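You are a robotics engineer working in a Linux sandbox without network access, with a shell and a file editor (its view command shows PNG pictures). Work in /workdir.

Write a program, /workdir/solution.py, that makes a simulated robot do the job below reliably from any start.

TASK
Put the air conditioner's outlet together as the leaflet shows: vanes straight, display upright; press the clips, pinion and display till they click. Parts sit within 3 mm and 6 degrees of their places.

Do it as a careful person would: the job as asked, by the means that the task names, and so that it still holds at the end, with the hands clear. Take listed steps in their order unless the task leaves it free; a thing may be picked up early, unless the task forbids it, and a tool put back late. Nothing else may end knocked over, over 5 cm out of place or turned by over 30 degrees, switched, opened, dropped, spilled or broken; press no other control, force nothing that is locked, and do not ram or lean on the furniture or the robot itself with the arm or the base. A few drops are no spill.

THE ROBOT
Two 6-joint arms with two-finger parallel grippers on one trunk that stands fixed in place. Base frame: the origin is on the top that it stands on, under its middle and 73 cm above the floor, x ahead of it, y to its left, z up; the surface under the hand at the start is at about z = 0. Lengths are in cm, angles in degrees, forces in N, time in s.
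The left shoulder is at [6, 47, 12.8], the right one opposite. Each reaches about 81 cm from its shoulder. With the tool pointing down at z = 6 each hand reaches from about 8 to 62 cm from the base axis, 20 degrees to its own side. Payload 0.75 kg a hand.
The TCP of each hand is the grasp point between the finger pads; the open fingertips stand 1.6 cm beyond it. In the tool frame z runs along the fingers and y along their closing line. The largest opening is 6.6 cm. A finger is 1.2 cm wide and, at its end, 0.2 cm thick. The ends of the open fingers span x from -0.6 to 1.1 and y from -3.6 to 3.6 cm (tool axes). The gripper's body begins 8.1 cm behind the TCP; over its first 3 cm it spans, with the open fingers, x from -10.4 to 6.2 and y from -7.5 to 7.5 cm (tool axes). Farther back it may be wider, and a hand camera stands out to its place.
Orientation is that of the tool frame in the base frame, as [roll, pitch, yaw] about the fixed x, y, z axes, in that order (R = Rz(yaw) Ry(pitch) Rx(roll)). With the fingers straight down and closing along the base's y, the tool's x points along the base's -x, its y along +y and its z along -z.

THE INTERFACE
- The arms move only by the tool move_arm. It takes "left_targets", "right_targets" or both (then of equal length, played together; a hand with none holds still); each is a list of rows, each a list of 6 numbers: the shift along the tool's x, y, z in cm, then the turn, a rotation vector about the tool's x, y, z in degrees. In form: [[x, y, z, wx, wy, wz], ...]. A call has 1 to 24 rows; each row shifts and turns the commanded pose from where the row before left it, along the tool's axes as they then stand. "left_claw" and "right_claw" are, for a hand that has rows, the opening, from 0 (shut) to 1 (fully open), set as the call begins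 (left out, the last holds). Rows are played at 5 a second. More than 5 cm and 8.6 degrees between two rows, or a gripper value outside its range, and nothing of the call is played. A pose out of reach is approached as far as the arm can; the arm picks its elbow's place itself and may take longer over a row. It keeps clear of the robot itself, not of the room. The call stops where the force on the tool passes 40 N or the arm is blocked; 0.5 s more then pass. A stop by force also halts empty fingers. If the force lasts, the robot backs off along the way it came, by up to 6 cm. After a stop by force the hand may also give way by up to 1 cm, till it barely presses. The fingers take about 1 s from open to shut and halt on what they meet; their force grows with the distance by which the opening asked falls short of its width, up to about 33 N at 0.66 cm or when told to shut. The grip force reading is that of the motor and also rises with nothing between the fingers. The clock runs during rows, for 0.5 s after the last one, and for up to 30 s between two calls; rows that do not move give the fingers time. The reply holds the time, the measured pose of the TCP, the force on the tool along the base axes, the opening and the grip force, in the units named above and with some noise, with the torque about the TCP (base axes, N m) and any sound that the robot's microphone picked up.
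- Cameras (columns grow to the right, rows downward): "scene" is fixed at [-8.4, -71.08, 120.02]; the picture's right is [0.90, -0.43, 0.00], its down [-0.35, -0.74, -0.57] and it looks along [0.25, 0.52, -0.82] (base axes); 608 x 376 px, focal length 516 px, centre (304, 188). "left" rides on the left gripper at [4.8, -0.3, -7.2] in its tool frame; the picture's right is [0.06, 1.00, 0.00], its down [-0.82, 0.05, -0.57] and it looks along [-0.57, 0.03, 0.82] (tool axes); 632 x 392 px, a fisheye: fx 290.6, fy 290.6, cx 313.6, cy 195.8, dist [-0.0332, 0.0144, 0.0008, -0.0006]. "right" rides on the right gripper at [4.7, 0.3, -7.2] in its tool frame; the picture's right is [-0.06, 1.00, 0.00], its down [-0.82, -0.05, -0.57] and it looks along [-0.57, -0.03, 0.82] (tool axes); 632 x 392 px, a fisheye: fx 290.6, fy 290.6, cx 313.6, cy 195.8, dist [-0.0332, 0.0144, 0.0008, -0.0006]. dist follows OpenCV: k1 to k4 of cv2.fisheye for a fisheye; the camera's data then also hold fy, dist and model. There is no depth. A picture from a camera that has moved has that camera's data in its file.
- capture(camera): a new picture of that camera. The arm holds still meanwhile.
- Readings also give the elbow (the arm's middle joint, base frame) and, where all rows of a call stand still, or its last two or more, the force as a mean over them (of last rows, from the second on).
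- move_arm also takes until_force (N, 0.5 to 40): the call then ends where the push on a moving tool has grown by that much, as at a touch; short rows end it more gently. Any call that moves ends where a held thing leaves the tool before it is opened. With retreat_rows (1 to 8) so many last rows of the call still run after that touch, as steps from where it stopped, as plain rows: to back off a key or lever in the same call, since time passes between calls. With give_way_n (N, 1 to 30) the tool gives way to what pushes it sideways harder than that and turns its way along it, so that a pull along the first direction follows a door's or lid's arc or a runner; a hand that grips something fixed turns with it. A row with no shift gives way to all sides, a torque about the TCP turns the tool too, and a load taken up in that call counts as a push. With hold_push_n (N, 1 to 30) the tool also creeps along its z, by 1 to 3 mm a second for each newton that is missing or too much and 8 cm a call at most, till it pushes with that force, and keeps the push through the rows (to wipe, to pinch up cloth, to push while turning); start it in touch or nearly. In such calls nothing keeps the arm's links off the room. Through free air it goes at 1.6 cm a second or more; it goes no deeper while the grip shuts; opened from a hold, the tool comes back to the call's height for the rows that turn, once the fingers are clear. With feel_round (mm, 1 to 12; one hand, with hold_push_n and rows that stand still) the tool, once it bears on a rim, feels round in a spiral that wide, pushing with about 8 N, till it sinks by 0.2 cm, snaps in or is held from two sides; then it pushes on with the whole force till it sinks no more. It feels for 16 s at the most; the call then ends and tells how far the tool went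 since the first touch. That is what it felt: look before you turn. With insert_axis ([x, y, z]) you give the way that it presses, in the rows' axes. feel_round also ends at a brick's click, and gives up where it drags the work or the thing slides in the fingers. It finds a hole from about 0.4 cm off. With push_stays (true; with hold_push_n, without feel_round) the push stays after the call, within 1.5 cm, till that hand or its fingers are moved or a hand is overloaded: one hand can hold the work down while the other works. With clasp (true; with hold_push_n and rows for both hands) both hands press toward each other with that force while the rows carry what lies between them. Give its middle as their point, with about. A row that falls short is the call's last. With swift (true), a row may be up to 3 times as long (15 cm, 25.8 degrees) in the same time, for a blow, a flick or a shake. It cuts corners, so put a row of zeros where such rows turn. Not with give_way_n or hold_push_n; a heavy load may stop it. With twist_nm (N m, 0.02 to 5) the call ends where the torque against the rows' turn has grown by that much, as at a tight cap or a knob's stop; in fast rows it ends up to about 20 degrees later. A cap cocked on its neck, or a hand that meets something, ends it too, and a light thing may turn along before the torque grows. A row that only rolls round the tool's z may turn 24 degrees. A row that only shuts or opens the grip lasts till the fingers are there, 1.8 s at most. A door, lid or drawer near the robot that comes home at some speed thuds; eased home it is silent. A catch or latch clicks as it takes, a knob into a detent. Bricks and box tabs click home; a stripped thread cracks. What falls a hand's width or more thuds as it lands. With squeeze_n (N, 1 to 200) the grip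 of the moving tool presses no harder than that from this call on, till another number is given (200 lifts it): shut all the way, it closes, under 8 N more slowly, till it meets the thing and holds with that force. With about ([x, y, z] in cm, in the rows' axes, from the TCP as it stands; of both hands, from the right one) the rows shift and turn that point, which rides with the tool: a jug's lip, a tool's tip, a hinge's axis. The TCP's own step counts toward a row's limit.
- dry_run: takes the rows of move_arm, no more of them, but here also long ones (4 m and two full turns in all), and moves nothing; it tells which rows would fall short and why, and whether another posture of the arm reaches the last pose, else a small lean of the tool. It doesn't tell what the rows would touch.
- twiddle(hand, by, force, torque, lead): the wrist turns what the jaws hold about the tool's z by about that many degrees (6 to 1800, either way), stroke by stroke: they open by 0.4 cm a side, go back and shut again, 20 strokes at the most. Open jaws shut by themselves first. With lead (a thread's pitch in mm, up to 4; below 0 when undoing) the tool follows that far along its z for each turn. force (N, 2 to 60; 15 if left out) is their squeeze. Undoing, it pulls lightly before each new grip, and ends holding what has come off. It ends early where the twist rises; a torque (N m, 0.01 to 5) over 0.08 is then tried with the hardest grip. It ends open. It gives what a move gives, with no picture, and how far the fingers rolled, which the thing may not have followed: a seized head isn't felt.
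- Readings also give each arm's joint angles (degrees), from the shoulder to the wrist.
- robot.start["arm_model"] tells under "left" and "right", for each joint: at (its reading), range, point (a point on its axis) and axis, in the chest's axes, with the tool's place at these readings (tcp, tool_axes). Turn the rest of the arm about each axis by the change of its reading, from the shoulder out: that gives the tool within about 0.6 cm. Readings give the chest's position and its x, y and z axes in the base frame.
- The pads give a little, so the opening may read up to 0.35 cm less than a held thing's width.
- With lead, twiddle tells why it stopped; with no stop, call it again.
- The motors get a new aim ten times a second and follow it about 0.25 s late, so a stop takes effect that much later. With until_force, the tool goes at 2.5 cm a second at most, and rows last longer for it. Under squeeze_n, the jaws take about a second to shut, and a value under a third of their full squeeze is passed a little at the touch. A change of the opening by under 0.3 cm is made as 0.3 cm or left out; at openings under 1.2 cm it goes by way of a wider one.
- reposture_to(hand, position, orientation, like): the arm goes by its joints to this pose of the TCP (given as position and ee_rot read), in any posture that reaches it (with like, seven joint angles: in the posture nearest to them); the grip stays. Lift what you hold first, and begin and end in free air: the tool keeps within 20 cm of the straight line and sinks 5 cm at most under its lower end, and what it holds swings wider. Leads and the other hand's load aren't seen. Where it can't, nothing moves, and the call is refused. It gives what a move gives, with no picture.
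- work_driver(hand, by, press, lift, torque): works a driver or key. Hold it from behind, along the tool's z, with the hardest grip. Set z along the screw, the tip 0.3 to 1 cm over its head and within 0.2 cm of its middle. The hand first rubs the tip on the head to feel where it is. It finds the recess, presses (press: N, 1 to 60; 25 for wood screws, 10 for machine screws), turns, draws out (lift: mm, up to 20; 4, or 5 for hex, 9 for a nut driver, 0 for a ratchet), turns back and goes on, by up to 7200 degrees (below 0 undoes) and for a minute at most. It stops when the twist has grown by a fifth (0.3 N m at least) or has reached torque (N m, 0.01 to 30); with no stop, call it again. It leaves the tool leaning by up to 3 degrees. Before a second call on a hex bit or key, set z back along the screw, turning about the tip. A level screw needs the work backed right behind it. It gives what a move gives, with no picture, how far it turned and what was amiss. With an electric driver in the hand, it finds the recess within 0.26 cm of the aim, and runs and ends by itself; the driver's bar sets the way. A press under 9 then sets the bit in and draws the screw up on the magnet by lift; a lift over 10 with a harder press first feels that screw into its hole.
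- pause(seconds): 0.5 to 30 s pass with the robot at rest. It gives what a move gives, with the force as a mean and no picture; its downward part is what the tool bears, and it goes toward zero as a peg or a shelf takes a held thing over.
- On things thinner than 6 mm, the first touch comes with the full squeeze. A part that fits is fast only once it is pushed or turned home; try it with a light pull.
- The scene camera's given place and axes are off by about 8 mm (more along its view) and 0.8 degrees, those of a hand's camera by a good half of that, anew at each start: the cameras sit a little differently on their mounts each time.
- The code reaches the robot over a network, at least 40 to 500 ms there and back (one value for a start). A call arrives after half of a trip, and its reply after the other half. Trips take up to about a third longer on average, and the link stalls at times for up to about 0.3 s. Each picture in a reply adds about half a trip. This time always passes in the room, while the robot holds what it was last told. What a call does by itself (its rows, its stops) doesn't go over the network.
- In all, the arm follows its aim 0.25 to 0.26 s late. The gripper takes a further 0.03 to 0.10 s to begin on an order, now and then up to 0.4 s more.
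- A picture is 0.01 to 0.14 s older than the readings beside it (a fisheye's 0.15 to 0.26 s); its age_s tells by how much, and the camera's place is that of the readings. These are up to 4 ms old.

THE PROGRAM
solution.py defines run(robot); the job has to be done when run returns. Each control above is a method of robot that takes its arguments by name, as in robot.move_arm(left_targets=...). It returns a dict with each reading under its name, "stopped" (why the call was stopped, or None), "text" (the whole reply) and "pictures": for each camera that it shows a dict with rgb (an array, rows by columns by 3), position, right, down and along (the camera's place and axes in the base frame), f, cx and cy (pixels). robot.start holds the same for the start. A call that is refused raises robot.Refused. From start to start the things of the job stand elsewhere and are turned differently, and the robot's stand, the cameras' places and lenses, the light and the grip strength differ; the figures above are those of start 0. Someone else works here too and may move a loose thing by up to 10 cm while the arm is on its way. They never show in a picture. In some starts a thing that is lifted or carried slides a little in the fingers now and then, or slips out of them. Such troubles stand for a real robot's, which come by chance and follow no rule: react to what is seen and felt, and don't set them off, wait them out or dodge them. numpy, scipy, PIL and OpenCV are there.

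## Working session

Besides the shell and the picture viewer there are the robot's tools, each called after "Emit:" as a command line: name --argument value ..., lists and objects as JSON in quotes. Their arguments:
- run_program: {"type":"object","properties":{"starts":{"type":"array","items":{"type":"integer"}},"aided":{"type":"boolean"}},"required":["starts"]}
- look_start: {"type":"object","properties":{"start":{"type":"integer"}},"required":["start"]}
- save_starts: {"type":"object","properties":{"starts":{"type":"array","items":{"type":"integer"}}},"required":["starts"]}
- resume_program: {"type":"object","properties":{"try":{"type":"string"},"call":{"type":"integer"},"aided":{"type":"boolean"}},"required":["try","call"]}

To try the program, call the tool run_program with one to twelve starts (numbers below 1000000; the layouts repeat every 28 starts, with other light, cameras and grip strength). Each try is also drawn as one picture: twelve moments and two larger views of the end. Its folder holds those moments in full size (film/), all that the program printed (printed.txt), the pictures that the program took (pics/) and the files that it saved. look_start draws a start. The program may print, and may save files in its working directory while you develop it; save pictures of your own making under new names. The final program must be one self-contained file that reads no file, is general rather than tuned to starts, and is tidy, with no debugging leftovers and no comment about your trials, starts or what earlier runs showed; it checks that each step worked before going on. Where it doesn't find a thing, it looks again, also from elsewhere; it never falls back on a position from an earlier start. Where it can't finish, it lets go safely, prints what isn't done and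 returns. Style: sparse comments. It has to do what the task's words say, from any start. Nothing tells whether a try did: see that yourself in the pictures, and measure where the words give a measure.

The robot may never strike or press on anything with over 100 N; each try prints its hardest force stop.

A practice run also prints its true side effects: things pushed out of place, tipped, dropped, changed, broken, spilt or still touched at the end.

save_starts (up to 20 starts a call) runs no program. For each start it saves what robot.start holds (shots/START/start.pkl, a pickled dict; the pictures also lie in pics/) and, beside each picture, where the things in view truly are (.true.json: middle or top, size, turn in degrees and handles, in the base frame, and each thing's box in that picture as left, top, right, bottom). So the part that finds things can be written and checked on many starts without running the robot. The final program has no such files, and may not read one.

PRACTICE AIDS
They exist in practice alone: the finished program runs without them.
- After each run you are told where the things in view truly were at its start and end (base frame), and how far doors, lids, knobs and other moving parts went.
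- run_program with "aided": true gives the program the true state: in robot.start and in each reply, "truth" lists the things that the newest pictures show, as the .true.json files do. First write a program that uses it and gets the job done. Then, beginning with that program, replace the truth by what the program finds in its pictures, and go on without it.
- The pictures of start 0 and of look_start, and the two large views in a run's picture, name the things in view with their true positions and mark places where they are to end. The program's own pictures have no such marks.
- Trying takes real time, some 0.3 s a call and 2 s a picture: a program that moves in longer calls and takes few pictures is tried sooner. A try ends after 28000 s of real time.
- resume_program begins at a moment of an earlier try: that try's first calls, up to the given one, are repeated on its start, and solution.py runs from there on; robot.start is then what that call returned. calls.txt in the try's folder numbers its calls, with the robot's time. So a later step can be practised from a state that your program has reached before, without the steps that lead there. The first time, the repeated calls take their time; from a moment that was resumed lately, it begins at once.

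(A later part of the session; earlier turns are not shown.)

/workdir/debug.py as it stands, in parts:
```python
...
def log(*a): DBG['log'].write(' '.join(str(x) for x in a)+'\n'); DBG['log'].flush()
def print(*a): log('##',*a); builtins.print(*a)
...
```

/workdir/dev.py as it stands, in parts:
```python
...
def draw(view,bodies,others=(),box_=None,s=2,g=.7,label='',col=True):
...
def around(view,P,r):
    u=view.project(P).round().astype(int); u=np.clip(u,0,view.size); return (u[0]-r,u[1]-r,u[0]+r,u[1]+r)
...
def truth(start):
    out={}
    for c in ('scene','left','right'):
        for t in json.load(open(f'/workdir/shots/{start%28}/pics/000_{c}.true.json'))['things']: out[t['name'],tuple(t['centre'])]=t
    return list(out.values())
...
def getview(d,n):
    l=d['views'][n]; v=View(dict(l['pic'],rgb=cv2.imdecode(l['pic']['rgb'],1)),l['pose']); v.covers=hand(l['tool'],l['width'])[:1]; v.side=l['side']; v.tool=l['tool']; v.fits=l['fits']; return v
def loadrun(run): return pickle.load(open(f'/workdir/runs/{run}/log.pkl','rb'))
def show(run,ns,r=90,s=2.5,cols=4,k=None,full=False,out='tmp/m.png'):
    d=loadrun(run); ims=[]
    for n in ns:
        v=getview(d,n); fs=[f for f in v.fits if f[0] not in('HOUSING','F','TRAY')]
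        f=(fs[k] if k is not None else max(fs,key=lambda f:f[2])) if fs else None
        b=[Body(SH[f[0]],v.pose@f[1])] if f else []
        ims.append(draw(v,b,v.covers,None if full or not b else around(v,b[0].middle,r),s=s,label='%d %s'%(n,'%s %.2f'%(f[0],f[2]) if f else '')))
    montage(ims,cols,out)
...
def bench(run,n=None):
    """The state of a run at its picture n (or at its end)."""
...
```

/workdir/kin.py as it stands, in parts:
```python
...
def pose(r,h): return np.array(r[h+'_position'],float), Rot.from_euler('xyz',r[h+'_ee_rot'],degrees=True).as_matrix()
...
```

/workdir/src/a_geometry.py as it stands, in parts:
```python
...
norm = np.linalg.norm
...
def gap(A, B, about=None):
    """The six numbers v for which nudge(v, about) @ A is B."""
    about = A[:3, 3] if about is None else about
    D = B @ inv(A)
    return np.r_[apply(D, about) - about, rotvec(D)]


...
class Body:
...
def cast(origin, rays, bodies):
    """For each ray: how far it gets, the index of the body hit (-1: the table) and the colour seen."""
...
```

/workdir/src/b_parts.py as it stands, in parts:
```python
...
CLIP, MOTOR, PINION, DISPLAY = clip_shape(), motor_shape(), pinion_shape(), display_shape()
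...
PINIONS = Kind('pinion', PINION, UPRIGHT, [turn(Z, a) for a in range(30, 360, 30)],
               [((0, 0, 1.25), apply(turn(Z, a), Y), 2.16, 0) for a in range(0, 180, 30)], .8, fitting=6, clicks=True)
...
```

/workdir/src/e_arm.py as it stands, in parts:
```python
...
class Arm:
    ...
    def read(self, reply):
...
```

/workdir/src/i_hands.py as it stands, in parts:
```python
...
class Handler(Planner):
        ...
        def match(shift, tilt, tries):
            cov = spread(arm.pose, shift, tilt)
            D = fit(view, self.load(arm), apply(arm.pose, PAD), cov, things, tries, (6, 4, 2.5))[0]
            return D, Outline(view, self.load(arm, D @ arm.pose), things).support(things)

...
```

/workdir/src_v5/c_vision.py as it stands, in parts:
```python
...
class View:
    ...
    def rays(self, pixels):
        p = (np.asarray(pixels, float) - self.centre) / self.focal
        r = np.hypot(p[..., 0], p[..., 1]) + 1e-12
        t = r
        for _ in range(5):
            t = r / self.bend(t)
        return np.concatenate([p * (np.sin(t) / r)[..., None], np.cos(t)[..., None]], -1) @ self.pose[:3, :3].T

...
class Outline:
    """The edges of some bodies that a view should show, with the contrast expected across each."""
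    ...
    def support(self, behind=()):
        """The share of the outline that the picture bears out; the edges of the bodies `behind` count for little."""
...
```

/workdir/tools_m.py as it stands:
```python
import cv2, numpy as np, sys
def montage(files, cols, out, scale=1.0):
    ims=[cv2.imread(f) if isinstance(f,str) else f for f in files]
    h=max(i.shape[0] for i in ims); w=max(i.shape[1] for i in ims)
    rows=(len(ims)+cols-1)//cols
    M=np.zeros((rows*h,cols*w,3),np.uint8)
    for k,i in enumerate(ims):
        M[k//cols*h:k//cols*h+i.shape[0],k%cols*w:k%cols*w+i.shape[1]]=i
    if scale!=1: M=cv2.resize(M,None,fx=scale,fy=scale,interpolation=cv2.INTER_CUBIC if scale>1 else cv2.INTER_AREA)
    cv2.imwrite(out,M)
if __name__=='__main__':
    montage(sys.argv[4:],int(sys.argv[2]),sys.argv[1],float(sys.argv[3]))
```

```bash
cd /workdir && grep -v "  cmd\|steer\|fingers [0-9]\|> rise" runs/029*start82/log.txt | awk '/PLAN motor/{f=1} f' | cut -c1-200 | head -230
```

```text
PLAN motor t3308 c1680 right from [ 26.9 -27.2   1.5] lean (0, 0) w 2.80 -> [ 29.7 -19.9   0.8] lean (0, 0) slop 0 up 0 SEAT
[218 r c1683 H 0.84 d[ 0.27 -0.65  0.2 ]]
     check MOTOR 0.40 sup 0.67 shown 1.00 [ 0.04 -0.02 -0.05 -0.13 -0.21 -0.39] [ 26.97 -27.2    1.42]
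     check MOTOR 0.47 sup 0.66 shown 1.00 [-0.07 -0.01 -0.05 -0.11 -0.26  2.99] [ 26.72 -26.67   1.4 ]
     check MOTOR 0.43 sup 0.69 shown 1.00 [-0.2  -0.78 -0.03 -0.17 -0.14  3.47] [ 26.46 -27.44   1.37]
## the fingers missed the motor
PLAN motor t3347 c1701 right from [ 27.  -27.2   1.4] lean (1, 0) w 2.80 -> [ 29.7 -19.9   0.8] lean (0, 0) slop 0 up 0 SEAT
[219 r c1706 H 0.82 d[-0.04 -0.37  0.2 ]]
     check MOTOR 0.61 sup 0.84 shown 1.00 [-0.16 -0.47 -0.07 -0.31  0.74 -1.98] [ 26.83 -27.68   1.34]
## the fingers missed the motor
PLAN motor t3391 c1724 right from [ 26.8 -27.7   1.3] lean (0, 0) w 2.80 -> [ 29.7 -19.9   0.8] lean (0, 0) slop 0 up 0 SEAT
[220 r c1729 H 0.79 d[-0.16 -0.47  0.12]]
     check MOTOR 0.47 sup 0.77 shown 1.00 [-0.25 -0.46  0.04  0.12  0.05  0.17] [ 26.58 -28.13   1.38]
     check MOTOR 0.16 sup 0.49 shown 0.35 [ -0.02   0.08  -0.01  -0.38  -0.26 -10.25] [ 22.49 -44.43   1.49]
     check MOTOR 0.45 sup 0.66 shown 1.00 [-0.06  0.02 -0.04 -0.08 -0.07 -0.2 ] [ 25.9  -27.73   1.41]
     check MOTOR 0.43 sup 0.71 shown 1.00 [ 0.57 -0.55 -0.03 -0.03  0.09 -3.72] [ 26.51 -28.24   1.38]
## the fingers missed the motor
PLAN motor t3432 c1745 right from [ 26.6 -28.1   1.4] lean (0, 0) w 2.80 -> [ 29.7 -19.9   0.8] lean (0, 0) slop 0 up 0 SEAT
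[221 r c1750 H 0.86 d[-0.34 -0.22 -0.12]]
     check MOTOR 0.61 sup 0.84 shown 1.00 [-0.15 -0.43 -0.04 -0.25  0.37  1.72] [ 26.42 -28.56   1.34]
## the fingers could not get round the motor
PLAN motor t3470 c1765 right from [ 26.4 -28.6   1.3] lean (0, 1) w 2.80 -> [ 29.7 -19.9   0.8] lean (0, 0) slop 0 up 0 SEAT
[222 r c1769 H 0.71 d[ 0.05 -0.24  0.2 ]]
     check MOTOR 0.59 sup 0.83 shown 1.00 [-0.12 -0.08 -0.02  0.83 -0.38 -2.23] [ 26.3  -28.64   1.32]
[223 r c1788]
     grip 0.56 of 0.56 0.57 [-0.17 -0.   -0.04 -0.04 -0.25  0.04] w 2.66
   > insert
[224 r c1792 H 0.91 d[-0.23 -0.44 -0.43]]
     grip 0.55 of 0.54 [-0.01 -0.   -0.01 -0.01  0.51  0.  ] w 2.66
[225 r c1797 H 0.79 d[-0.05  0.06 -0.13]]
     grip 0.46 of 0.44 0.47 [-0.    0.    0.   -0.03  0.32 -0.  ] w 2.66
[226 r c1819 H 0.71 d[-0.24 -0.18 -0.32]]
     grip 0.45 of 0.45 0.51 [-0.01  0.01 -0.04  0.26 -0.52 -0.02] w 2.66
[227 r c1839 H 0.84 d[-0.2  -0.24 -0.35]]
     grip 0.46 of 0.48 0.50 [-0.    0.   -0.02  0.16 -0.44 -0.  ] w 2.66
[228 r c1861 H 0.72 d[-0.19 -0.19 -0.28]]
     grip 0.50 of 0.53 [ 0.    0.   -0.02  0.09 -0.67 -0.01] w 2.66
[229 r c1879 H 0.85 d[-0.1  -0.24  0.04]]
     grip 0.42 of 0.43 0.47 [-0.    0.   -0.01  0.05 -0.17 -0.01] w 2.66
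[230 r c1901 H 0.82 d[ 0.06  0.13 -0.22]]
     grip 0.50 of 0.53 [-0.   -0.    0.    0.02 -0.01  0.  ] w 2.66
## the motor would not go in
   > take_stock
[231 r c1917 H 0.77 d[ 0.27 -0.64 -0.34]]
     grip 0.63 of 0.63 0.63 [-0.02 -0.01  0.02  0.39 -2.69 -0.01] w 2.66
PLAN motor t3714 c1917 right from [ 38.9 -27.5   6.5] lean (-1, 0) w 2.80 -> [ 29.7 -19.9   0.8] lean (-5, 0) slop 0 up 0 SEAT
   > insert
[232 r c1920 H 0.91 d[-0.23 -0.14 -0.42]]
     grip 0.47 of 0.48 0.50 [-0.   -0.    0.01  0.01  0.64  0.01] w 2.66
[233 r c1925 H 0.84 d[-0.21 -0.18 -0.32]]
     grip 0.38 of 0.39 0.47 0.49 [-0.01  0.    0.   -0.02  0.62 -0.  ] w 2.66
[234 r c1942 H 0.84 d[-0.25 -0.48 -0.35]]
     grip 0.42 of 0.43 0.49 [-0.    0.    0.   -0.03  0.13  0.02] w 2.66
[235 r c1960 H 0.86 d[-0.18 -0.04 -0.23]]
     grip 0.46 of 0.43 0.50 [-0.    0.   -0.    0.02  0.01  0.  ] w 2.66
[236 r c1978 H 0.82 d[ 0.03  0.22 -0.28]]
     grip 0.41 of 0.48 0.51 [ 0.   -0.    0.   -0.01 -0.16 -0.  ] w 2.66
[237 r c2000 H 0.85 d[-0.06 -0.16 -0.14]]
     grip 0.43 of 0.45 0.45 [-0.   -0.   -0.   -0.05  0.02 -0.  ] w 2.66
[238 r c2019 H 0.86 d[-0.11 -0.17 -0.18]]
     grip 0.45 of 0.44 0.48 [-0.   -0.01  0.   -0.14  0.29  0.  ] w 2.64
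## the motor would not go in
   > take_stock
[239 r c2034 H 0.85 d[-0.03 -0.05 -0.36]]
     grip 0.65 of 0.65 [ 0.    0.01 -0.02 -0.3  -2.37 -0.03] w 2.62
PLAN motor t3896 c2034 right from [ 38.7 -27.2   6.5] lean (0, 0) w 2.80 -> [ 30.7 -26.7   0. ] lean (-5, 0) slop 0 up 0 
   > set_down
[240 r c2037 H 0.76 d[-0.13 -0.51 -0.29]]
     grip 0.60 of 0.60 [ 0.    0.    0.   -0.03  0.09 -0.01] w 2.62
   > let_go
[241 r c2050 H 0.76 d[-0.    0.32  0.42]]
     check MOTOR 0.56 sup 0.76 shown 1.00 [ 0.03 -0.14 -0.04  0.22  0.33 -0.86] [ 30.48 -27.22   1.41]
PLAN motor t3932 c2050 right from [ 30.5 -27.2   1.4] lean (0, 0) w 2.80 -> [ 29.7 -19.9   0.8] lean (0, 0) slop 0 up 0 SEAT
[242 r c2053 H 0.84 d[-0.28 -0.37  0.11]]
     check MOTOR 0.52 sup 0.76 shown 1.00 [-0.01  0.05 -0.09  0.1   0.19 -1.29] [ 30.47 -27.17   1.32]
     check MOTOR 0.80 sup 0.90 shown 1.00 [-0.03  0.21 -0.12  0.26  0.2  13.68] [ 31.09 -26.85   1.33]
     check MOTOR 0.57 sup 0.79 shown 1.00 [-0.8   0.07 -0.03  0.57  0.2  -1.18] [ 30.29 -26.8    1.29]
PLAN motor t3937 c2053 right from [ 31.1 -26.9   1.3] lean (0, 0) w 2.80 -> [ 29.7 -19.9   0.8] lean (0, 0) slop 0 up 0 SEAT
[243 r c2056 H 0.81 d[-0.13 -0.28  0.09]]
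     check MOTOR 0.84 sup 0.92 shown 1.00 [ 0.01 -0.04  0.03 -0.07 -0.2  -0.79] [ 31.11 -26.89   1.36]
[244 r c2077 H 0.81 d[0.46 0.43 0.59]]
     grip 0.81 of 0.81 [-0.01  0.   -0.02  0.46 -0.94  0.45] w 2.66
   > insert
[245 r c2081 H 0.72 d[ 0.05 -0.13 -0.31]]
     grip 0.63 of 0.64 0.65 [ 0.   -0.01  0.   -0.04  0.23 -0.07] w 2.66
[246 r c2086 H 0.69 d[-0.09 -0.01 -0.26]]
     grip 0.49 of 0.54 0.55 [-0.    0.   -0.   -0.01  0.18 -0.05] w 2.66
[247 r c2103 H 0.70 d[-0.23 -0.24 -0.2 ]]
     grip 0.55 of 0.54 0.54 [-0.   -0.   -0.02  0.04 -0.67  0.01] w 2.66
   > let_go
[248 r c2121 H 0.80 d[0.14 0.34 0.38]]
     check MOTOR 0.54 sup 0.66 shown 0.99 [ 0.03 -0.    0.    0.19 -0.2   1.03] [ 29.3  -19.84   2.23]
     check MOTOR 0.06 sup 0.20 shown 0.98 [ 0.26 -0.79 -0.02  0.13  0.02  3.07] [ 27.6  -18.18   2.24]
ERROR motor [-0.02  0.04 -0.02  0.14 -0.18  0.81]
PLAN pinion t4052 c2121 right from [  6.8 -30.4   0.8] lean (0, 0) w 2.16 -> [ 29.7 -19.9   2.9] lean (0, 0) slop 0 up 0 SEAT
[249 r c2125]
     check PINION 0.95 sup 0.97 shown 1.00 [ 0.32  0.25  0.02 -0.03  0.05  0.04] [  7.1  -30.12   0.84]
[250 r c2140]
     grip 0.87 of 0.87 [ 0.01 -0.   -0.   -0.03 -0.14 -0.  ] w 2.06
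   > insert
[251 r c2143 H 0.72 d[-0.29 -0.36 -0.45]]
     grip 0.64 of 0.63 0.62 [-0.   -0.   -0.   -0.   -0.02 -0.  ] w 2.06
[252 r c2148 H 0.70 d[ 0.09  0.12 -0.05]]
     grip 0.71 of 0.51 0.55 0.71 [ 1.04  0.04  0.55  1.34  4.   -0.12] w 2.06
   > press
   > let_go
[253 r c2162 H 0.74 d[0.29 0.27 0.5 ]]
     check PINION 0.35 sup 0.46 shown 1.00 [-0.36 -0.54 -0.02  0.12 -0.06 -0.25] [ 29.43 -20.42   3.3 ]
     check PINION 0.23 sup 0.43 shown 0.92 [-0.02  0.07  0.    0.02 -0.02 -0.13] [ 32.05 -15.36   1.66]
     check PINION 0.36 sup 0.49 shown 1.00 [-0.38 -0.58  0.07  0.08 -0.1   0.42] [ 29.39 -20.46   3.38]
   > inspect
[254 r c2165 H 0.78 d[0.07 0.31 0.84]]
     check PINION 0.51 sup 0.60 shown 1.00 [-0.08 -0.52 -0.    0.05 -0.    0.05] [ 29.7  -20.39   3.31]
     check PINION 0.48 sup 0.58 shown 1.00 [-0.18 -0.29 -0.03 -0.03 -0.03  5.32] [ 31.51 -15.79   1.74]
     check PINION 0.36 sup 0.43 shown 1.00 [ 0.2  -0.19 -0.01 -0.03  0.01 -7.87] [ 31.74 -15.96   1.73]
ERROR pinion [-0.01 -0.52 -0.44  0.38 -0.14 -0.  ]
PLAN pinion t4130 c2165 right from [ 29.7 -20.4   3.3] lean (0, 0) w 2.16 -> [ 29.7 -19.9   2.9] lean (0, 0) slop 0 up 0 SEAT
[255 r c2168 H 0.74 d[-0.03  0.07 -0.47]]
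     check PINION 0.30 sup 0.40 shown 1.00 [-0.62  0.34 -0.01 -0.05 -0.12  0.18] [ 29.08 -20.06   3.3 ]
     check PINION 0.24 sup 0.32 shown 1.00 [-0.23 -0.06 -0.03 -0.02 -0.02 -1.84] [ 31.89 -15.92   1.85]
     check PINION 0.50 sup 0.66 shown 1.00 [-0.86  0.04  0.94  0.91 -0.7   0.84] [ 28.85 -20.33   4.25]
## the fingers missed the pinion
PLAN pinion t4165 c2183 right from [ 29.1 -20.1   3.3] lean (0, 0) w 2.16 -> [ 29.7 -19.9   2.9] lean (0, 0) slop 0 up 0 SEAT
[256 r c2187 H 0.77 d[-0.32 -0.23 -0.26]]
     check PINION 0.34 sup 0.42 shown 1.00 [ 0.46 -0.47 -0.01  0.09  0.03  0.14] [ 29.54 -20.53   3.29]
     check PINION 0.22 sup 0.31 shown 1.00 [-0.28 -0.12 -0.03 -0.02 -0.02 -5.09] [ 31.72 -15.74   1.85]
     check PINION 0.59 sup 0.72 shown 1.00 [ 0.43 -0.77  0.94  0.93 -0.16 -0.55] [ 29.53 -20.81   4.25]
PLAN pinion t4173 c2187 right from [ 29.5 -20.8   4.3] lean (1, 0) w 2.16 -> [ 29.7 -19.9   2.9] lean (0, 0) slop 0 up 0 SEAT
[257 r c2190 H 0.81 d[-0.3  -0.15  0.15]]
     check PINION 0.57 sup 0.70 shown 1.00 [ 0.09 -0.11  0.01  0.06 -0.   -0.01] [ 29.62 -20.92   4.26]
## the fingers missed the pinion
PLAN pinion t4206 c2205 right from [ 29.6 -20.9   4.3] lean (0, 1) w 2.16 -> [ 29.7 -19.9   2.9] lean (0, 0) slop 0 up 0 SEAT
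[258 r c2209 H 0.76 d[-0.31 -0.16 -0.2 ]]
     check PINION 0.16 sup 0.25 shown 1.00 [ 0.3   0.28  0.01 -0.06  0.03 -0.24] [ 29.92 -20.63   4.27]
     check PINION 0.18 sup 0.28 shown 0.49 [-0.   -0.05 -0.   -0.   -0.    1.67] [ 31.64 -16.42   1.87]
     check PINION 0.49 sup 0.68 shown 1.00 [-0.91  0.85  0.4   0.06 -0.48 -0.25] [ 28.71 -20.07   4.67]
   > inspect
[259 r c2212 H 0.76 d[0.25 0.35 0.62]]
     check PINION 0.47 sup 0.59 shown 1.00 [ 0.08  0.41  0.01 -0.02 -0.01 -0.17] [ 29.7  -20.5    4.27]
     check PINION 0.55 sup 0.65 shown 1.00 [ 0.07 -0.15 -0.01 -0.01  0.03 -0.01] [ 32.1  -15.83   1.76]
     check PINION 0.49 sup 0.56 shown 1.00 [-0.34 -0.06 -0.01  0.02 -0.04 -3.02] [ 31.77 -15.91   1.75]
PLAN pinion t4221 c2212 right from [ 29.7 -20.5   4.3] lean (0, 1) w 2.16 -> [ 29.7 -19.9   2.9] lean (0, 0) slop 0 up 0 SEAT
[260 r c2215 H 0.78 d[-0.18 -0.06 -0.35]]
     check PINION 0.31 sup 0.43 shown 1.00 [-0.78  0.53 -0.03 -0.05 -0.15 -0.48] [ 28.91 -19.98   4.25]
     check PINION 0.13 sup 0.20 shown 0.50 [ 0.04  0.02  0.   -0.01 -0.    0.73] [ 32.16 -15.72   1.88]
     check PINION 0.49 sup 0.69 shown 1.00 [-0.93  0.58  0.4   0.01 -0.6  -0.38] [ 28.77 -19.93   4.68]
PLAN pinion t4229 c2215 right from [ 28.9 -20.    4.2] lean (1, 1) w 2.16 -> [ 29.7 -19.9   2.9] lean (0, 0) slop 0 up 0 SEAT
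[261 r c2218 H 0.75 d[-0.07 -0.08 -0.09]]
     check PINION 0.41 sup 0.56 shown 1.00 [-0.18  0.14  0.    0.   -0.04 -0.1 ] [ 28.74 -19.84   4.25]
     check PINION 0.31 sup 0.49 shown 0.72 [ 0.06 -0.07  0.    0.   -0.    3.3 ] [ 32.37 -15.51   1.87]
     check PINION 0.25 sup 0.35 shown 0.65 [ -0.32   0.36  -0.02  -0.03  -0.04 -10.13] [ 31.99 -15.22   1.86]
     check PINION 0.47 sup 0.62 shown 1.00 [-0.3   0.17  0.44  0.02 -0.33 -0.12] [ 28.61 -19.82   4.69]
## the fingers missed the pinion
PLAN pinion t4262 c2233 right from [ 28.7 -19.8   4.3] lean (1, 1) w 2.16 -> [ 29.7 -19.9   2.9] lean (0, 0) slop 0 up 0 SEAT
[262 r c2237 H 0.69 d[ 0.07  0.01 -0.09]]
     check PINION 0.18 sup 0.36 shown 1.00 [-0.13 -0.42 -0.01  0.06 -0.01  0.3 ] [ 28.6  -20.26   4.24]
     check PINION 0.22 sup 0.25 shown 0.65 [ 0.09 -0.02 -0.    0.01  0.03 -0.29] [ 32.03 -15.75   1.87]
     check PINION 0.55 sup 0.68 shown 1.00 [ 1.2  -0.88  0.17  0.72  0.61  0.23] [ 29.93 -20.72   4.44]
PLAN pinion t4272 c2237 right from [ 29.9 -20.7   4.4] lean (2, 1) w 2.16 -> [ 29.7 -19.9   2.9] lean (0, 0) slop 0 up 0 SEAT
[263 r c2240 H 0.64 d[0.25 0.47 0.57]]
     check PINION 0.52 sup 0.67 shown 1.00 [ 0.23 -0.18 -0.    0.03  0.08  1.01] [ 30.16 -20.91   4.44]
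     check PINION 0.65 sup 0.74 shown 0.98 [ 0.15 -0.02  0.    0.01  0.02  5.05] [ 32.18 -15.8    1.76]
     check PINION 0.37 sup 0.44 shown 0.98 [-0.18 -0.08 -0.01  0.02 -0.03  2.02] [ 31.99 -15.87   1.76]
NO PLAN pinion [ 32.18 -15.8    1.76]
   > inspect
[264 r c2243 H 0.79 d[-0.02 -0.32 -0.34]]
     check PINION 0.34 sup 0.41 shown 0.98 [-0.04  0.   -0.   -0.02  0.01 -1.67] [ 32.14 -15.8    1.76]
     check PINION 0.39 sup 0.46 shown 0.90 [-0.23 -0.08 -0.01 -0.02  0.01 -3.36] [ 31.82 -15.85   1.76]
     check PINION 0.34 sup 0.40 shown 0.98 [ 0.    0.01 -0.    0.01  0.01 -1.07] [ 31.82 -15.84   1.76]
     check PINION 0.35 sup 0.42 shown 0.99 [-0.05  0.02 -0.15 -0.36  0.11 -2.09] [ 32.13 -15.79   1.62]
   > seek
[265 r c2246 H 0.83 d[-0.09 -0.1  -0.  ]]
   > inspect
[266 r c2249 H 0.85 d[ 0.64  0.32 -0.02]]
     check PINION 0.34 sup 0.47 shown 0.87 [ 0.03  0.06 -0.01 -0.01 -0.06  0.28] [ 31.74 -15.87   1.61]
     check PINION 0.31 sup 0.41 shown 0.94 [-0.04 -0.03 -0.05 -0.05 -0.09  2.87] [ 31.5  -15.76   1.83]
     check PINION 0.41 sup 0.56 shown 0.81 [0.14 0.09 0.03 0.06 0.13 4.53] [ 31.65 -15.68   1.87]
     check PINION 0.37 sup 0.52 shown 0.88 [ 0.03  0.11 -0.28  0.03 -0.07 -0.13] [ 31.74 -15.81   1.34]
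[267 r c2252 H 0.83 d[-0.16 -0.06 -0.16]]
   > inspect
[268 r c2255 H 0.80 d[-0.05  0.33  0.08]]
     check PINION 0.43 sup 0.62 shown 0.87 [-0.19  0.31  0.02 -0.04 -0.1  -0.36] [ 31.36 -15.73   1.68]
     check PINION 0.41 sup 0.50 shown 0.87 [ 0.03  0.08  0.03 -0.11  0.03 -0.31] [ 31.74 -15.81   2.32]
     check PINION 0.20 sup 0.27 shown 0.80 [ 0.08 -0.04  0.02  0.    0.   -1.  ] [ 31.82 -15.85   2.34]
     check PINION 0.44 sup 0.64 shown 0.85 [-0.18  0.37 -0.02  0.15 -0.19 -0.99] [ 31.35 -15.66   1.64]
[269 l c2259 H 0.94 d[ 0.21 -0.24  0.14]]
   > inspect
[270 l c2262]
     check PINION 0.37 sup 0.39 shown 0.63 [-0.6  -0.84 -0.02 -0.02 -0.   -0.38] [49.33 22.24  1.13]
     check PINION 0.20 sup 0.26 shown 0.86 [-0.    0.02 -0.01 -0.05  0.01  3.38] [56.44 23.07  1.19]
     check PINION 0.24 sup 0.34 shown 0.77 [-0.11  0.25 -0.26 -0.37 -0.02  3.18] [48.74 22.68  0.95]
     check PINION 0.32 sup 0.34 shown 0.66 [-0.53 -0.81 -0.05  0.08 -0.    1.48] [49.38 22.3   1.1 ]
[271 l c2265 H 0.75 d[ 0.12 -0.19  0.51]]
[272 r c2269]
[273 r c2272 H 0.64 d[-0.38 -0.12 -0.2 ]]
[274 r c2275 H 0.89 d[0.74 0.23 0.77]]
[275 l c2279 H 0.65 d[-0.03  0.23 -0.19]]
[276 l c2282]
[277 r c2286 H 0.78 d[0.22 0.11 0.24]]
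   > inspect
[278 l c2290 H 0.88 d[ 0.4  -0.55  0.59]]
     check PINION 0.14 sup 0.39 shown 1.00 [-0.26  0.13 -0.02  0.01 -0.04 -0.06] [26.23 11.49  1.58]
     check PINION 0.10 sup 0.28 shown 0.99 [-0.06  0.14 -0.    0.07 -0.02 -0.07] [26.43 11.51  1.59]
   > inspect
[279 r c2294 H 0.87 d[-0.14 -0.52 -0.25]]
     check PINION 0.36 sup 0.51 shown 0.83 [ 0.61 -0.1   0.02 -0.02  0.1  -0.12] [ 31.73 -15.81   1.6 ]
     check PINION 0.20 sup 0.28 shown 0.64 [-0.36  0.3  -0.06 -0.17 -0.09  0.78] [ 31.87 -15.52   2.3 ]
     check PINION 0.36 sup 0.51 shown 0.83 [ 0.6  -0.06 -0.1  -0.02  0.21  0.26] [ 31.72 -15.78   1.48]
[280 r c2297]
[281 r c2300 H 0.77 d[-0.09  0.18 -0.2 ]]
[282 l c2304 H 0.76 d[ 0.48 -0.11  0.26]]
[283 r c2308 H 0.77 d[ 0.01 -0.06 -0.18]]
[284 r c2311 H 0.79 d[0.52 0.11 0.17]]
[285 l c2315 H 0.72 d[ 0.02  0.2  -0.2 ]]
[286 l c2318 H 0.48 d[-0.11 -0.36  0.16]]
[287 r c2322 H 0.75 d[0.25 0.15 0.58]]
[288 l c2326 H 0.72 d[-0.11 -0.3   0.25]]
[289 l c2329 H 0.83 d[ 0.21 -0.08  0.2 ]]
[290 r c2333 H 0.64 d[-0.09 -0.32 -0.28]]
[291 l c2337]
   > inspect
[292 l c2340 H 0.59 d[ 0.65  0.21 -0.19]]
     check PINION 0.38 sup 0.40 shown 0.78 [ 0.29 -0.35  0.13 -0.02  0.06 -1.  ] [50.65 22.85  1.9 ]
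     check PINION 0.16 sup 0.19 shown 0.94 [ 0.13 -0.07  0.24  0.15  0.07 -1.8 ] [54.37 23.27  1.28]
     check PINION 0.41 sup 0.43 shown 0.80 [-0.05 -0.02 -0.02 -0.02 -0.02  0.55] [50.04 22.72  1.27]
     check PINION 0.41 sup 0.43 shown 0.67 [ 0.01 -0.15  0.11  0.05  0.04  2.43] [50.04 22.57  1.38]
     check PINION 0.36 sup 0.38 shown 0.84 [ 0.78 -0.23  0.55 -0.19  0.1  -2.33] [51.14 23.    2.32]
[293 r c2344 H 0.88 d[0.42 0.03 0.07]]
[294 r c2348 H 0.79 d[-0.27  0.33  0.18]]
   > inspect
```

```bash
cd /workdir && export OMP_NUM_THREADS=1 OPENBLAS_NUM_THREADS=1 && cat runs/029_start82/printed.txt | head -30; python3 -c "
exec(open('dev.py').read())
show('029_start82',[218,219,222,223,225,241,242,243,250,251,252,253,254,255,263,266],r=70,s=2.5,cols=4)
for t in truth(82):
    if t['name'] in ('motor','pinion') or 'motor' in t['name'] or 'pinion' in t['name']: print(t)
"
```

```text
DROP vane [28.7 18.4  9.3] t724
the vane has slipped out
DROP link bar [16.9 14.6  9.3] t2202
the link bar has slipped out
the right arm has no free way
DROP clip [23.2 12.4  9.3] t2823
the clip has slipped out
the left arm has no free way
the fingers missed the motor
the fingers missed the motor
the fingers missed the motor
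the fingers could not get round the motor
the motor would not go in
the motor would not go in
the fingers missed the pinion
the fingers missed the pinion
the fingers missed the pinion
Stopped: a pinion was not found
Not done: pinion, display
MB 391 cpu 414 calls 2479 pics 330 clock 4918
{'name': 'swing motor', 'centre': [26.6, -27.0, 1.5], 'size': [2.8, 3.6, 2.9], 'yaw': 174.0, 'tilt': 0, 'foot_top_z': [0.0, 2.9], 'box': [203, 37, 242, 66]}
{'name': 'drive pinion', 'centre': [7.1, -30.3, 0.9], 'size': [2.2, 2.2, 1.7], 'yaw': -145.0, 'tilt': 0, 'foot_top_z': [0.0, 1.7], 'box': [173, -109, 207, -82]}
```

View /workdir/tmp/m.png

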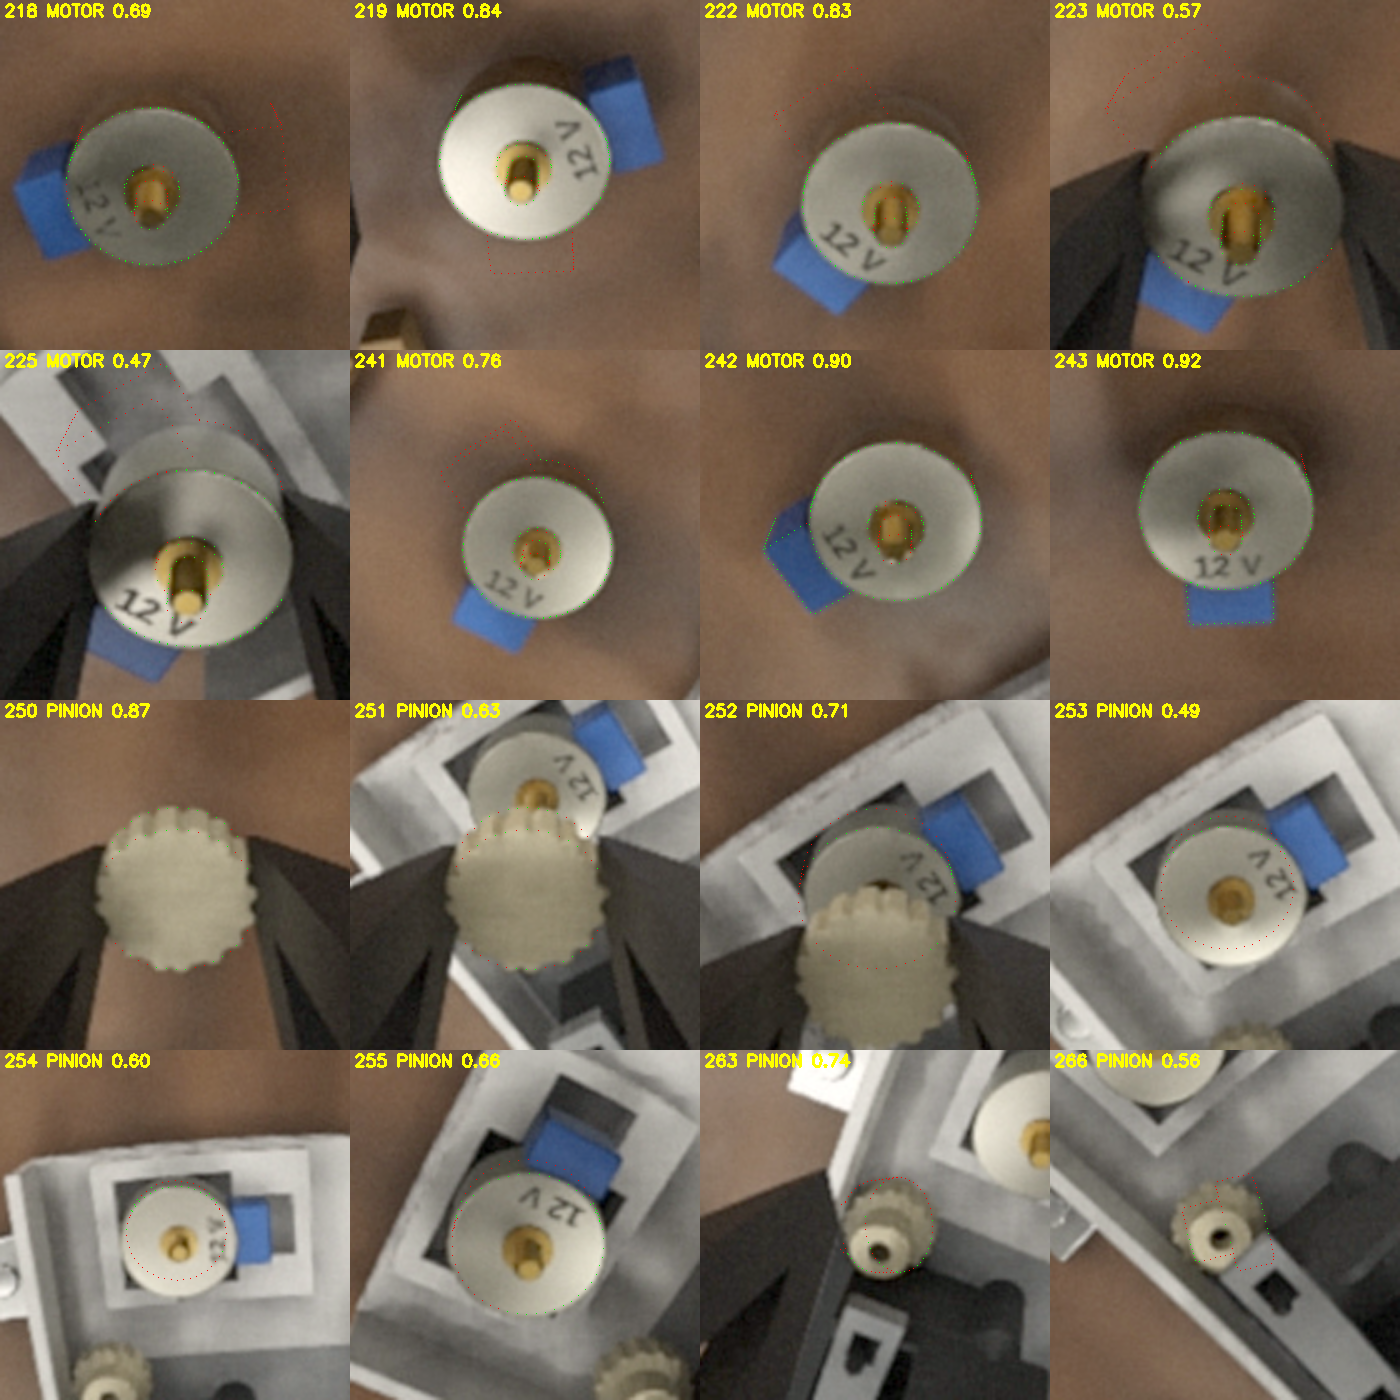

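```bash
cd /workdir && cat > tmp/jumps.py <<'E'
import re,glob,sys
for f in sorted(sum((glob.glob('runs/%s_*/log.txt'%p) for p in sys.argv[1:]),[])):
    plan='';last='';n=0
    for l in open(f):
        if l.startswith('PLAN'): plan=' '.join(l.split()[1:3]); n=0
        if l.startswith('['): last=l.split()[0][1:]
        if 'take_stock' in l: n=0
        m=re.match(r'\s+grip (\S+) of (.*?) \[(.*)\] w (\S+)',l)
        if m:
            v=[float(x) for x in m[3].split()]; n+=1
            if max(map(abs,v[:3]))>.15 or max(map(abs,v[3:]))>5: print(f.split('/')[1],plan,'pic',last,'nth',n,l.strip())
E
python3 tmp/jumps.py 024 025 026 027 028 029
```

```text
026_start28 vane 6 pic 95 nth 2 grip 0.73 of 0.45 0.74 [0.05 0.   0.26 0.08 2.69 0.51] w 0.14
026_start39 left clip pic 143 nth 3 grip 0.65 of 0.38 0.63 [-0.14  0.09  0.31 -0.45  3.03  0.2 ] w 2.60
026_start41 left link pic 105 nth 2 grip 0.80 of 0.62 0.71 [-0.08  0.01  0.19  0.66  0.54  0.56] w 0.88
026_start55 left clip pic 139 nth 3 grip 0.67 of 0.44 0.65 [-0.11  0.15  0.22 -0.41  3.83 -0.13] w 2.58
026_start58 vane 1 pic 63 nth 2 grip 0.64 of 0.38 0.65 [ 0.08 -0.01  0.24 -0.08  2.56  0.12] w 0.15
026_start58 flap t2088 pic 146 nth 2 grip 0.91 of 0.57 0.90 [-0.32 -0.11  0.11  7.2  -0.05  0.12] w 4.26
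026_start59 vane 6 pic 100 nth 2 grip 0.80 of 0.45 0.77 [ 0.12 -0.01  0.16 -0.25  1.9  -0.1 ] w 0.14
026_start59 left link pic 111 nth 2 grip 0.84 of 0.22 0.78 [ 0.21 -0.01  0.28  0.21  0.83  0.11] w 0.88
026_start60 flap t1389 pic 137 nth 1 grip 0.60 of 0.60 0.62 [ 0.07  0.04  0.07  0.09  6.66 -2.15] w 4.36
026_start60 flap t1699 pic 139 nth 2 grip 0.59 of 0.39 0.49 [ 0.24 -0.04 -0.12  0.3  -2.19  2.08] w 4.34
026_start61 vane 6 pic 102 nth 2 grip 0.85 of 0.41 0.85 [ 0.18  0.01  0.24 -0.05  4.14 -0.34] w 0.14
026_start61 flap t1807 pic 125 nth 2 grip 0.99 of 0.62 0.97 [-0.04 -0.13 -0.21  3.53  0.33 -1.03] w 4.22
026_start61 left clip pic 131 nth 2 grip 0.72 of 0.51 0.63 0.76 [-0.57  0.05  0.83 -1.74 -2.77 -0.39] w 2.62
026_start61 right clip pic 139 nth 2 grip 0.96 of 0.71 0.96 [-0.15 -0.05  0.3   0.89 -1.21  0.73] w 2.62
028_start62 display t2387 pic 164 nth 3 grip 0.79 of 0.59 0.79 [-0.07 -0.01 -0.16  0.47 -4.5   0.26] w 3.08
028_start64 display t2074 pic 167 nth 2 grip 0.89 of 0.15 0.89 [-0.    0.    0.48 -0.27 -0.71  0.14] w 3.12
028_start70 display t2399 pic 166 nth 2 grip 0.98 of 0.09 0.99 [-0.01  0.    0.74  0.11  0.51  0.04] w 3.11
028_start74 motor t1749 pic 152 nth 3 grip 0.53 of 0.39 0.52 [-0.29  0.01  0.33 -0.03 -8.07  0.17] w 2.65
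028_start88 left clip pic 137 nth 1 grip 0.72 of 0.72 [-0.19  0.01 -0.02  0.05 -1.6  -0.33] w 2.59
028_start88 right clip pic 142 nth 2 grip 0.92 of 0.65 0.92 [-0.06 -0.   -0.05  0.03 -6.09  0.19] w 2.59
029_start78 right clip pic 160 nth 2 grip 0.97 of 0.76 0.97 [ 0.01  0.01  0.01 -0.71  6.32 -0.4 ] w 2.58
029_start80 right clip pic 150 nth 2 grip 0.50 of 0.27 0.45 [-0.16  0.12  0.02  0.48 -8.7   0.19] w 2.60
029_start82 right link pic 172 nth 2 grip 0.65 of 0.31 0.53 0.62 [ 0.25 -0.02 -0.43 -1.22 -1.98  4.51] w 1.27
029_start82 left clip pic 190 nth 1 grip 0.74 of 0.39 0.74 [-0.04  0.06 -0.06 -2.13 -6.55 -1.55] w 2.59
029_start82 motor t3470 pic 223 nth 1 grip 0.56 of 0.56 0.57 [-0.17 -0.   -0.04 -0.04 -0.25  0.04] w 2.66
029_start82 pinion t4052 pic 252 nth 3 grip 0.71 of 0.51 0.55 0.71 [ 1.04  0.04  0.55  1.34  4.   -0.12] w 2.06
029_start85 vane 2 pic 65 nth 2 grip 0.63 of 0.41 0.61 [0.02 0.   0.17 0.1  2.58 0.55] w 0.15
029_start85 vane 5 pic 101 nth 2 grip 0.71 of 0.35 0.71 [0.   0.   0.32 0.11 3.5  0.54] w 0.15
029_start87 pinion t2490 pic 175 nth 1 grip 0.76 of 0.58 0.78 [-0.02 -0.    0.07 -0.23  7.81  0.08] w 2.06
```

```bash
cd /workdir && export OMP_NUM_THREADS=1 OPENBLAS_NUM_THREADS=1 && grep -v "  cmd\|steer\|fingers [0-9]\|> rise" runs/029_start79/log.txt | grep -B3 -A3 inspect | head -20; python3 -c "
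exec(open('dev.py').read())
d=loadrun('029_start79')
ns=[l['n'] for l in d['views'] if any(f[0]=='FLAP' for f in l['fits'])]
print(ns,[[(round(f[2],2)) for f in d['views'][n]['fits'] if f[0]=='FLAP'] for n in ns])
show('029_start79',ns[:8]+[54],s=.8,cols=3,full=True)
"
```

```text
[51 r c174 H 0.84 d[-0.1   0.34  0.1 ]]
[52 r c177 H 0.87 d[ 0.11 -0.55 -0.03]]
[53 l c181 H 0.72 d[ 0.28 -0.02  0.29]]
   > inspect
[54 l c184 H 0.80 d[ 0.2   0.12 -0.09]]
Traceback (most recent call last):
  File "solution.py", line 2083, in run
--
    self.assign(flap, [s for f in finders() for s in f.search(FLAP, FLAPS.usual, FLAPS.prop, most=2)])
    ~~~~~~~~~~~^^^^^^^^^^^^^^^^^^^^^^^^^^^^^^^^^^^^^^^^^^^^^^^^^^^^^^^^^^^^^^^^^^^^^^^^^^^^^^^^^^^^^^^
  File "solution.py", line 1482, in assign
    if sighting.merit > (.9 if part.kind.prop or part.fallen else .68) or self.inspect(part, least=.5):
                                                                          ~~~~~~~~~~~~^^^^^^^^^^^^^^^^
  File "solution.py", line 2075, in _w
    def _w(self,*a,f=getattr(_c,_n),n=_n,**k): log('   >',n); return f(self,*a,**k)
                                                                     ~^^^^^^^^^^^^^
  File "solution.py", line 1498, in inspect
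    return self.track(arm, self.look(arm), part, .5, least)
           ~~~~~~~~~~^^^^^^^^^^^^^^^^^^^^^^^^^^^^^^^^^^^^^^
  File "solution.py", line 2039, in _track
[26, 27, 28, 29, 30, 31, 32, 33, 34, 35, 36, 37, 38, 39, 40, 41, 42, 43, 45, 46, 47, 48, 49, 50, 51, 52, 53] [[0.33, 0.46, 0.07, 0.06], [0.62, 0.63, 0.67, 0.67, 0.47, 0.4], [0.41, 0.49, 0.15, 0.15], [0.58, 0.64, 0.64, 0.67, 0.29, 0.18], [0.16, 0.21, 0.26, 0.26], [0.41, 0.42, 0.35, 0.34], [0.9, 0.85, 0.6, 0.57, 0.65, 0.59], [0.49, 0.59, 0.62, 0.61], [0.58, 0.58], [0.17, 0.18, 0.69, 0.73], [0.74, 0.74, 0.99, 0.97, 0.38, 0.4], [0.98, 0.85], [0.61, 0.61, 0.42, 0.48, 0.26, 0.26], [0.3, 0.37, 0.28, 0.32], [0.66, 0.7, 0.28, 0.25], [0.23, 0.23], [0.59, 0.69, 0.79, 0.79, 0.47, 0.67, 0.55, 0.6], [0.52, 0.54, 0.46, 0.53], [0.24, 0.22], [0.93, 0.93, 0.83, 0.83, 0.57, 0.56], [0.65, 0.72, 0.71, 0.71], [0.1, 0.13], [0.2, 0.25, 0.2, 0.26], [0.66, 0.63, 1.0, 1.0, 1.0, 1.0, 0.62, 0.62], [0.3, 0.31], [0.5, 0.59], [0.13, 0.09, 0.08, 0.1]]
```

View /workdir/tmp/m.png

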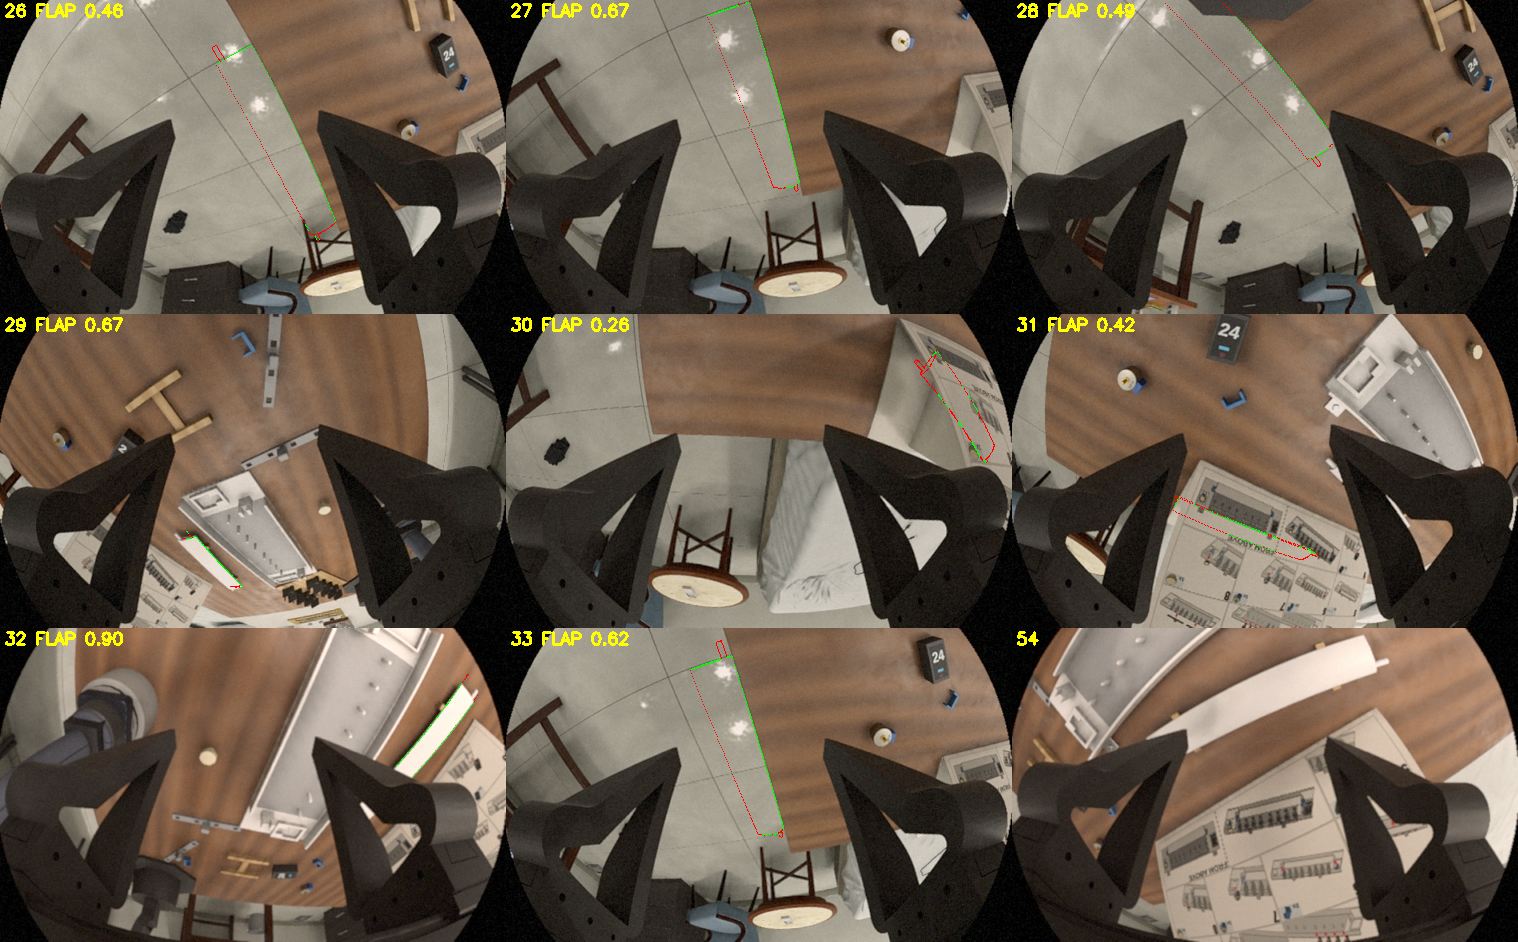

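```bash
cd /workdir && export OMP_NUM_THREADS=1 OPENBLAS_NUM_THREADS=1 && python3 -c "
exec(open('dev.py').read())
b,d=bench('029_start82',252)
v=getview(d,252)
pin=[p for p in b.parts if p.kind is PINIONS][0]
things=b.things(pin)
ims=[]
for f in v.fits[1:]:
    B=[Body(PINION,v.pose@f[1])]
    o=Outline(v,B,things)
    one, other = (cast(v.eye, v.rays(o.pixels + k * o.normals), things)[2] for k in (-4, 4))
    fl=norm(one-other,axis=1)>20
    print(len(o),fl.mean(),o.support(),o.support(things),o.leeway,gap(v.pose@v.fits[1][1],B[0].pose))
    im=draw(v,B,things,around(v,B[0].middle,80),s=4)
    ims.append(im)
montage(ims,3,'tmp/m.png')
"
```

```text
50 0.4 0.48789011081566297 0.34671861469917664 2.300189500533876 [-0.  0.  0.  0.  0.  0.]
55 0.2727272727272727 0.5839056972452538 0.5240022429251294 2.3028638209069023 [-0.08 -0.14 -0.06  2.49 -1.58 -0.01]
77 1.0 0.7375476869684069 0.7375476869684071 2.288380995758035 [-0.55 -0.94 -0.53 -4.15  0.78  0.14]
```

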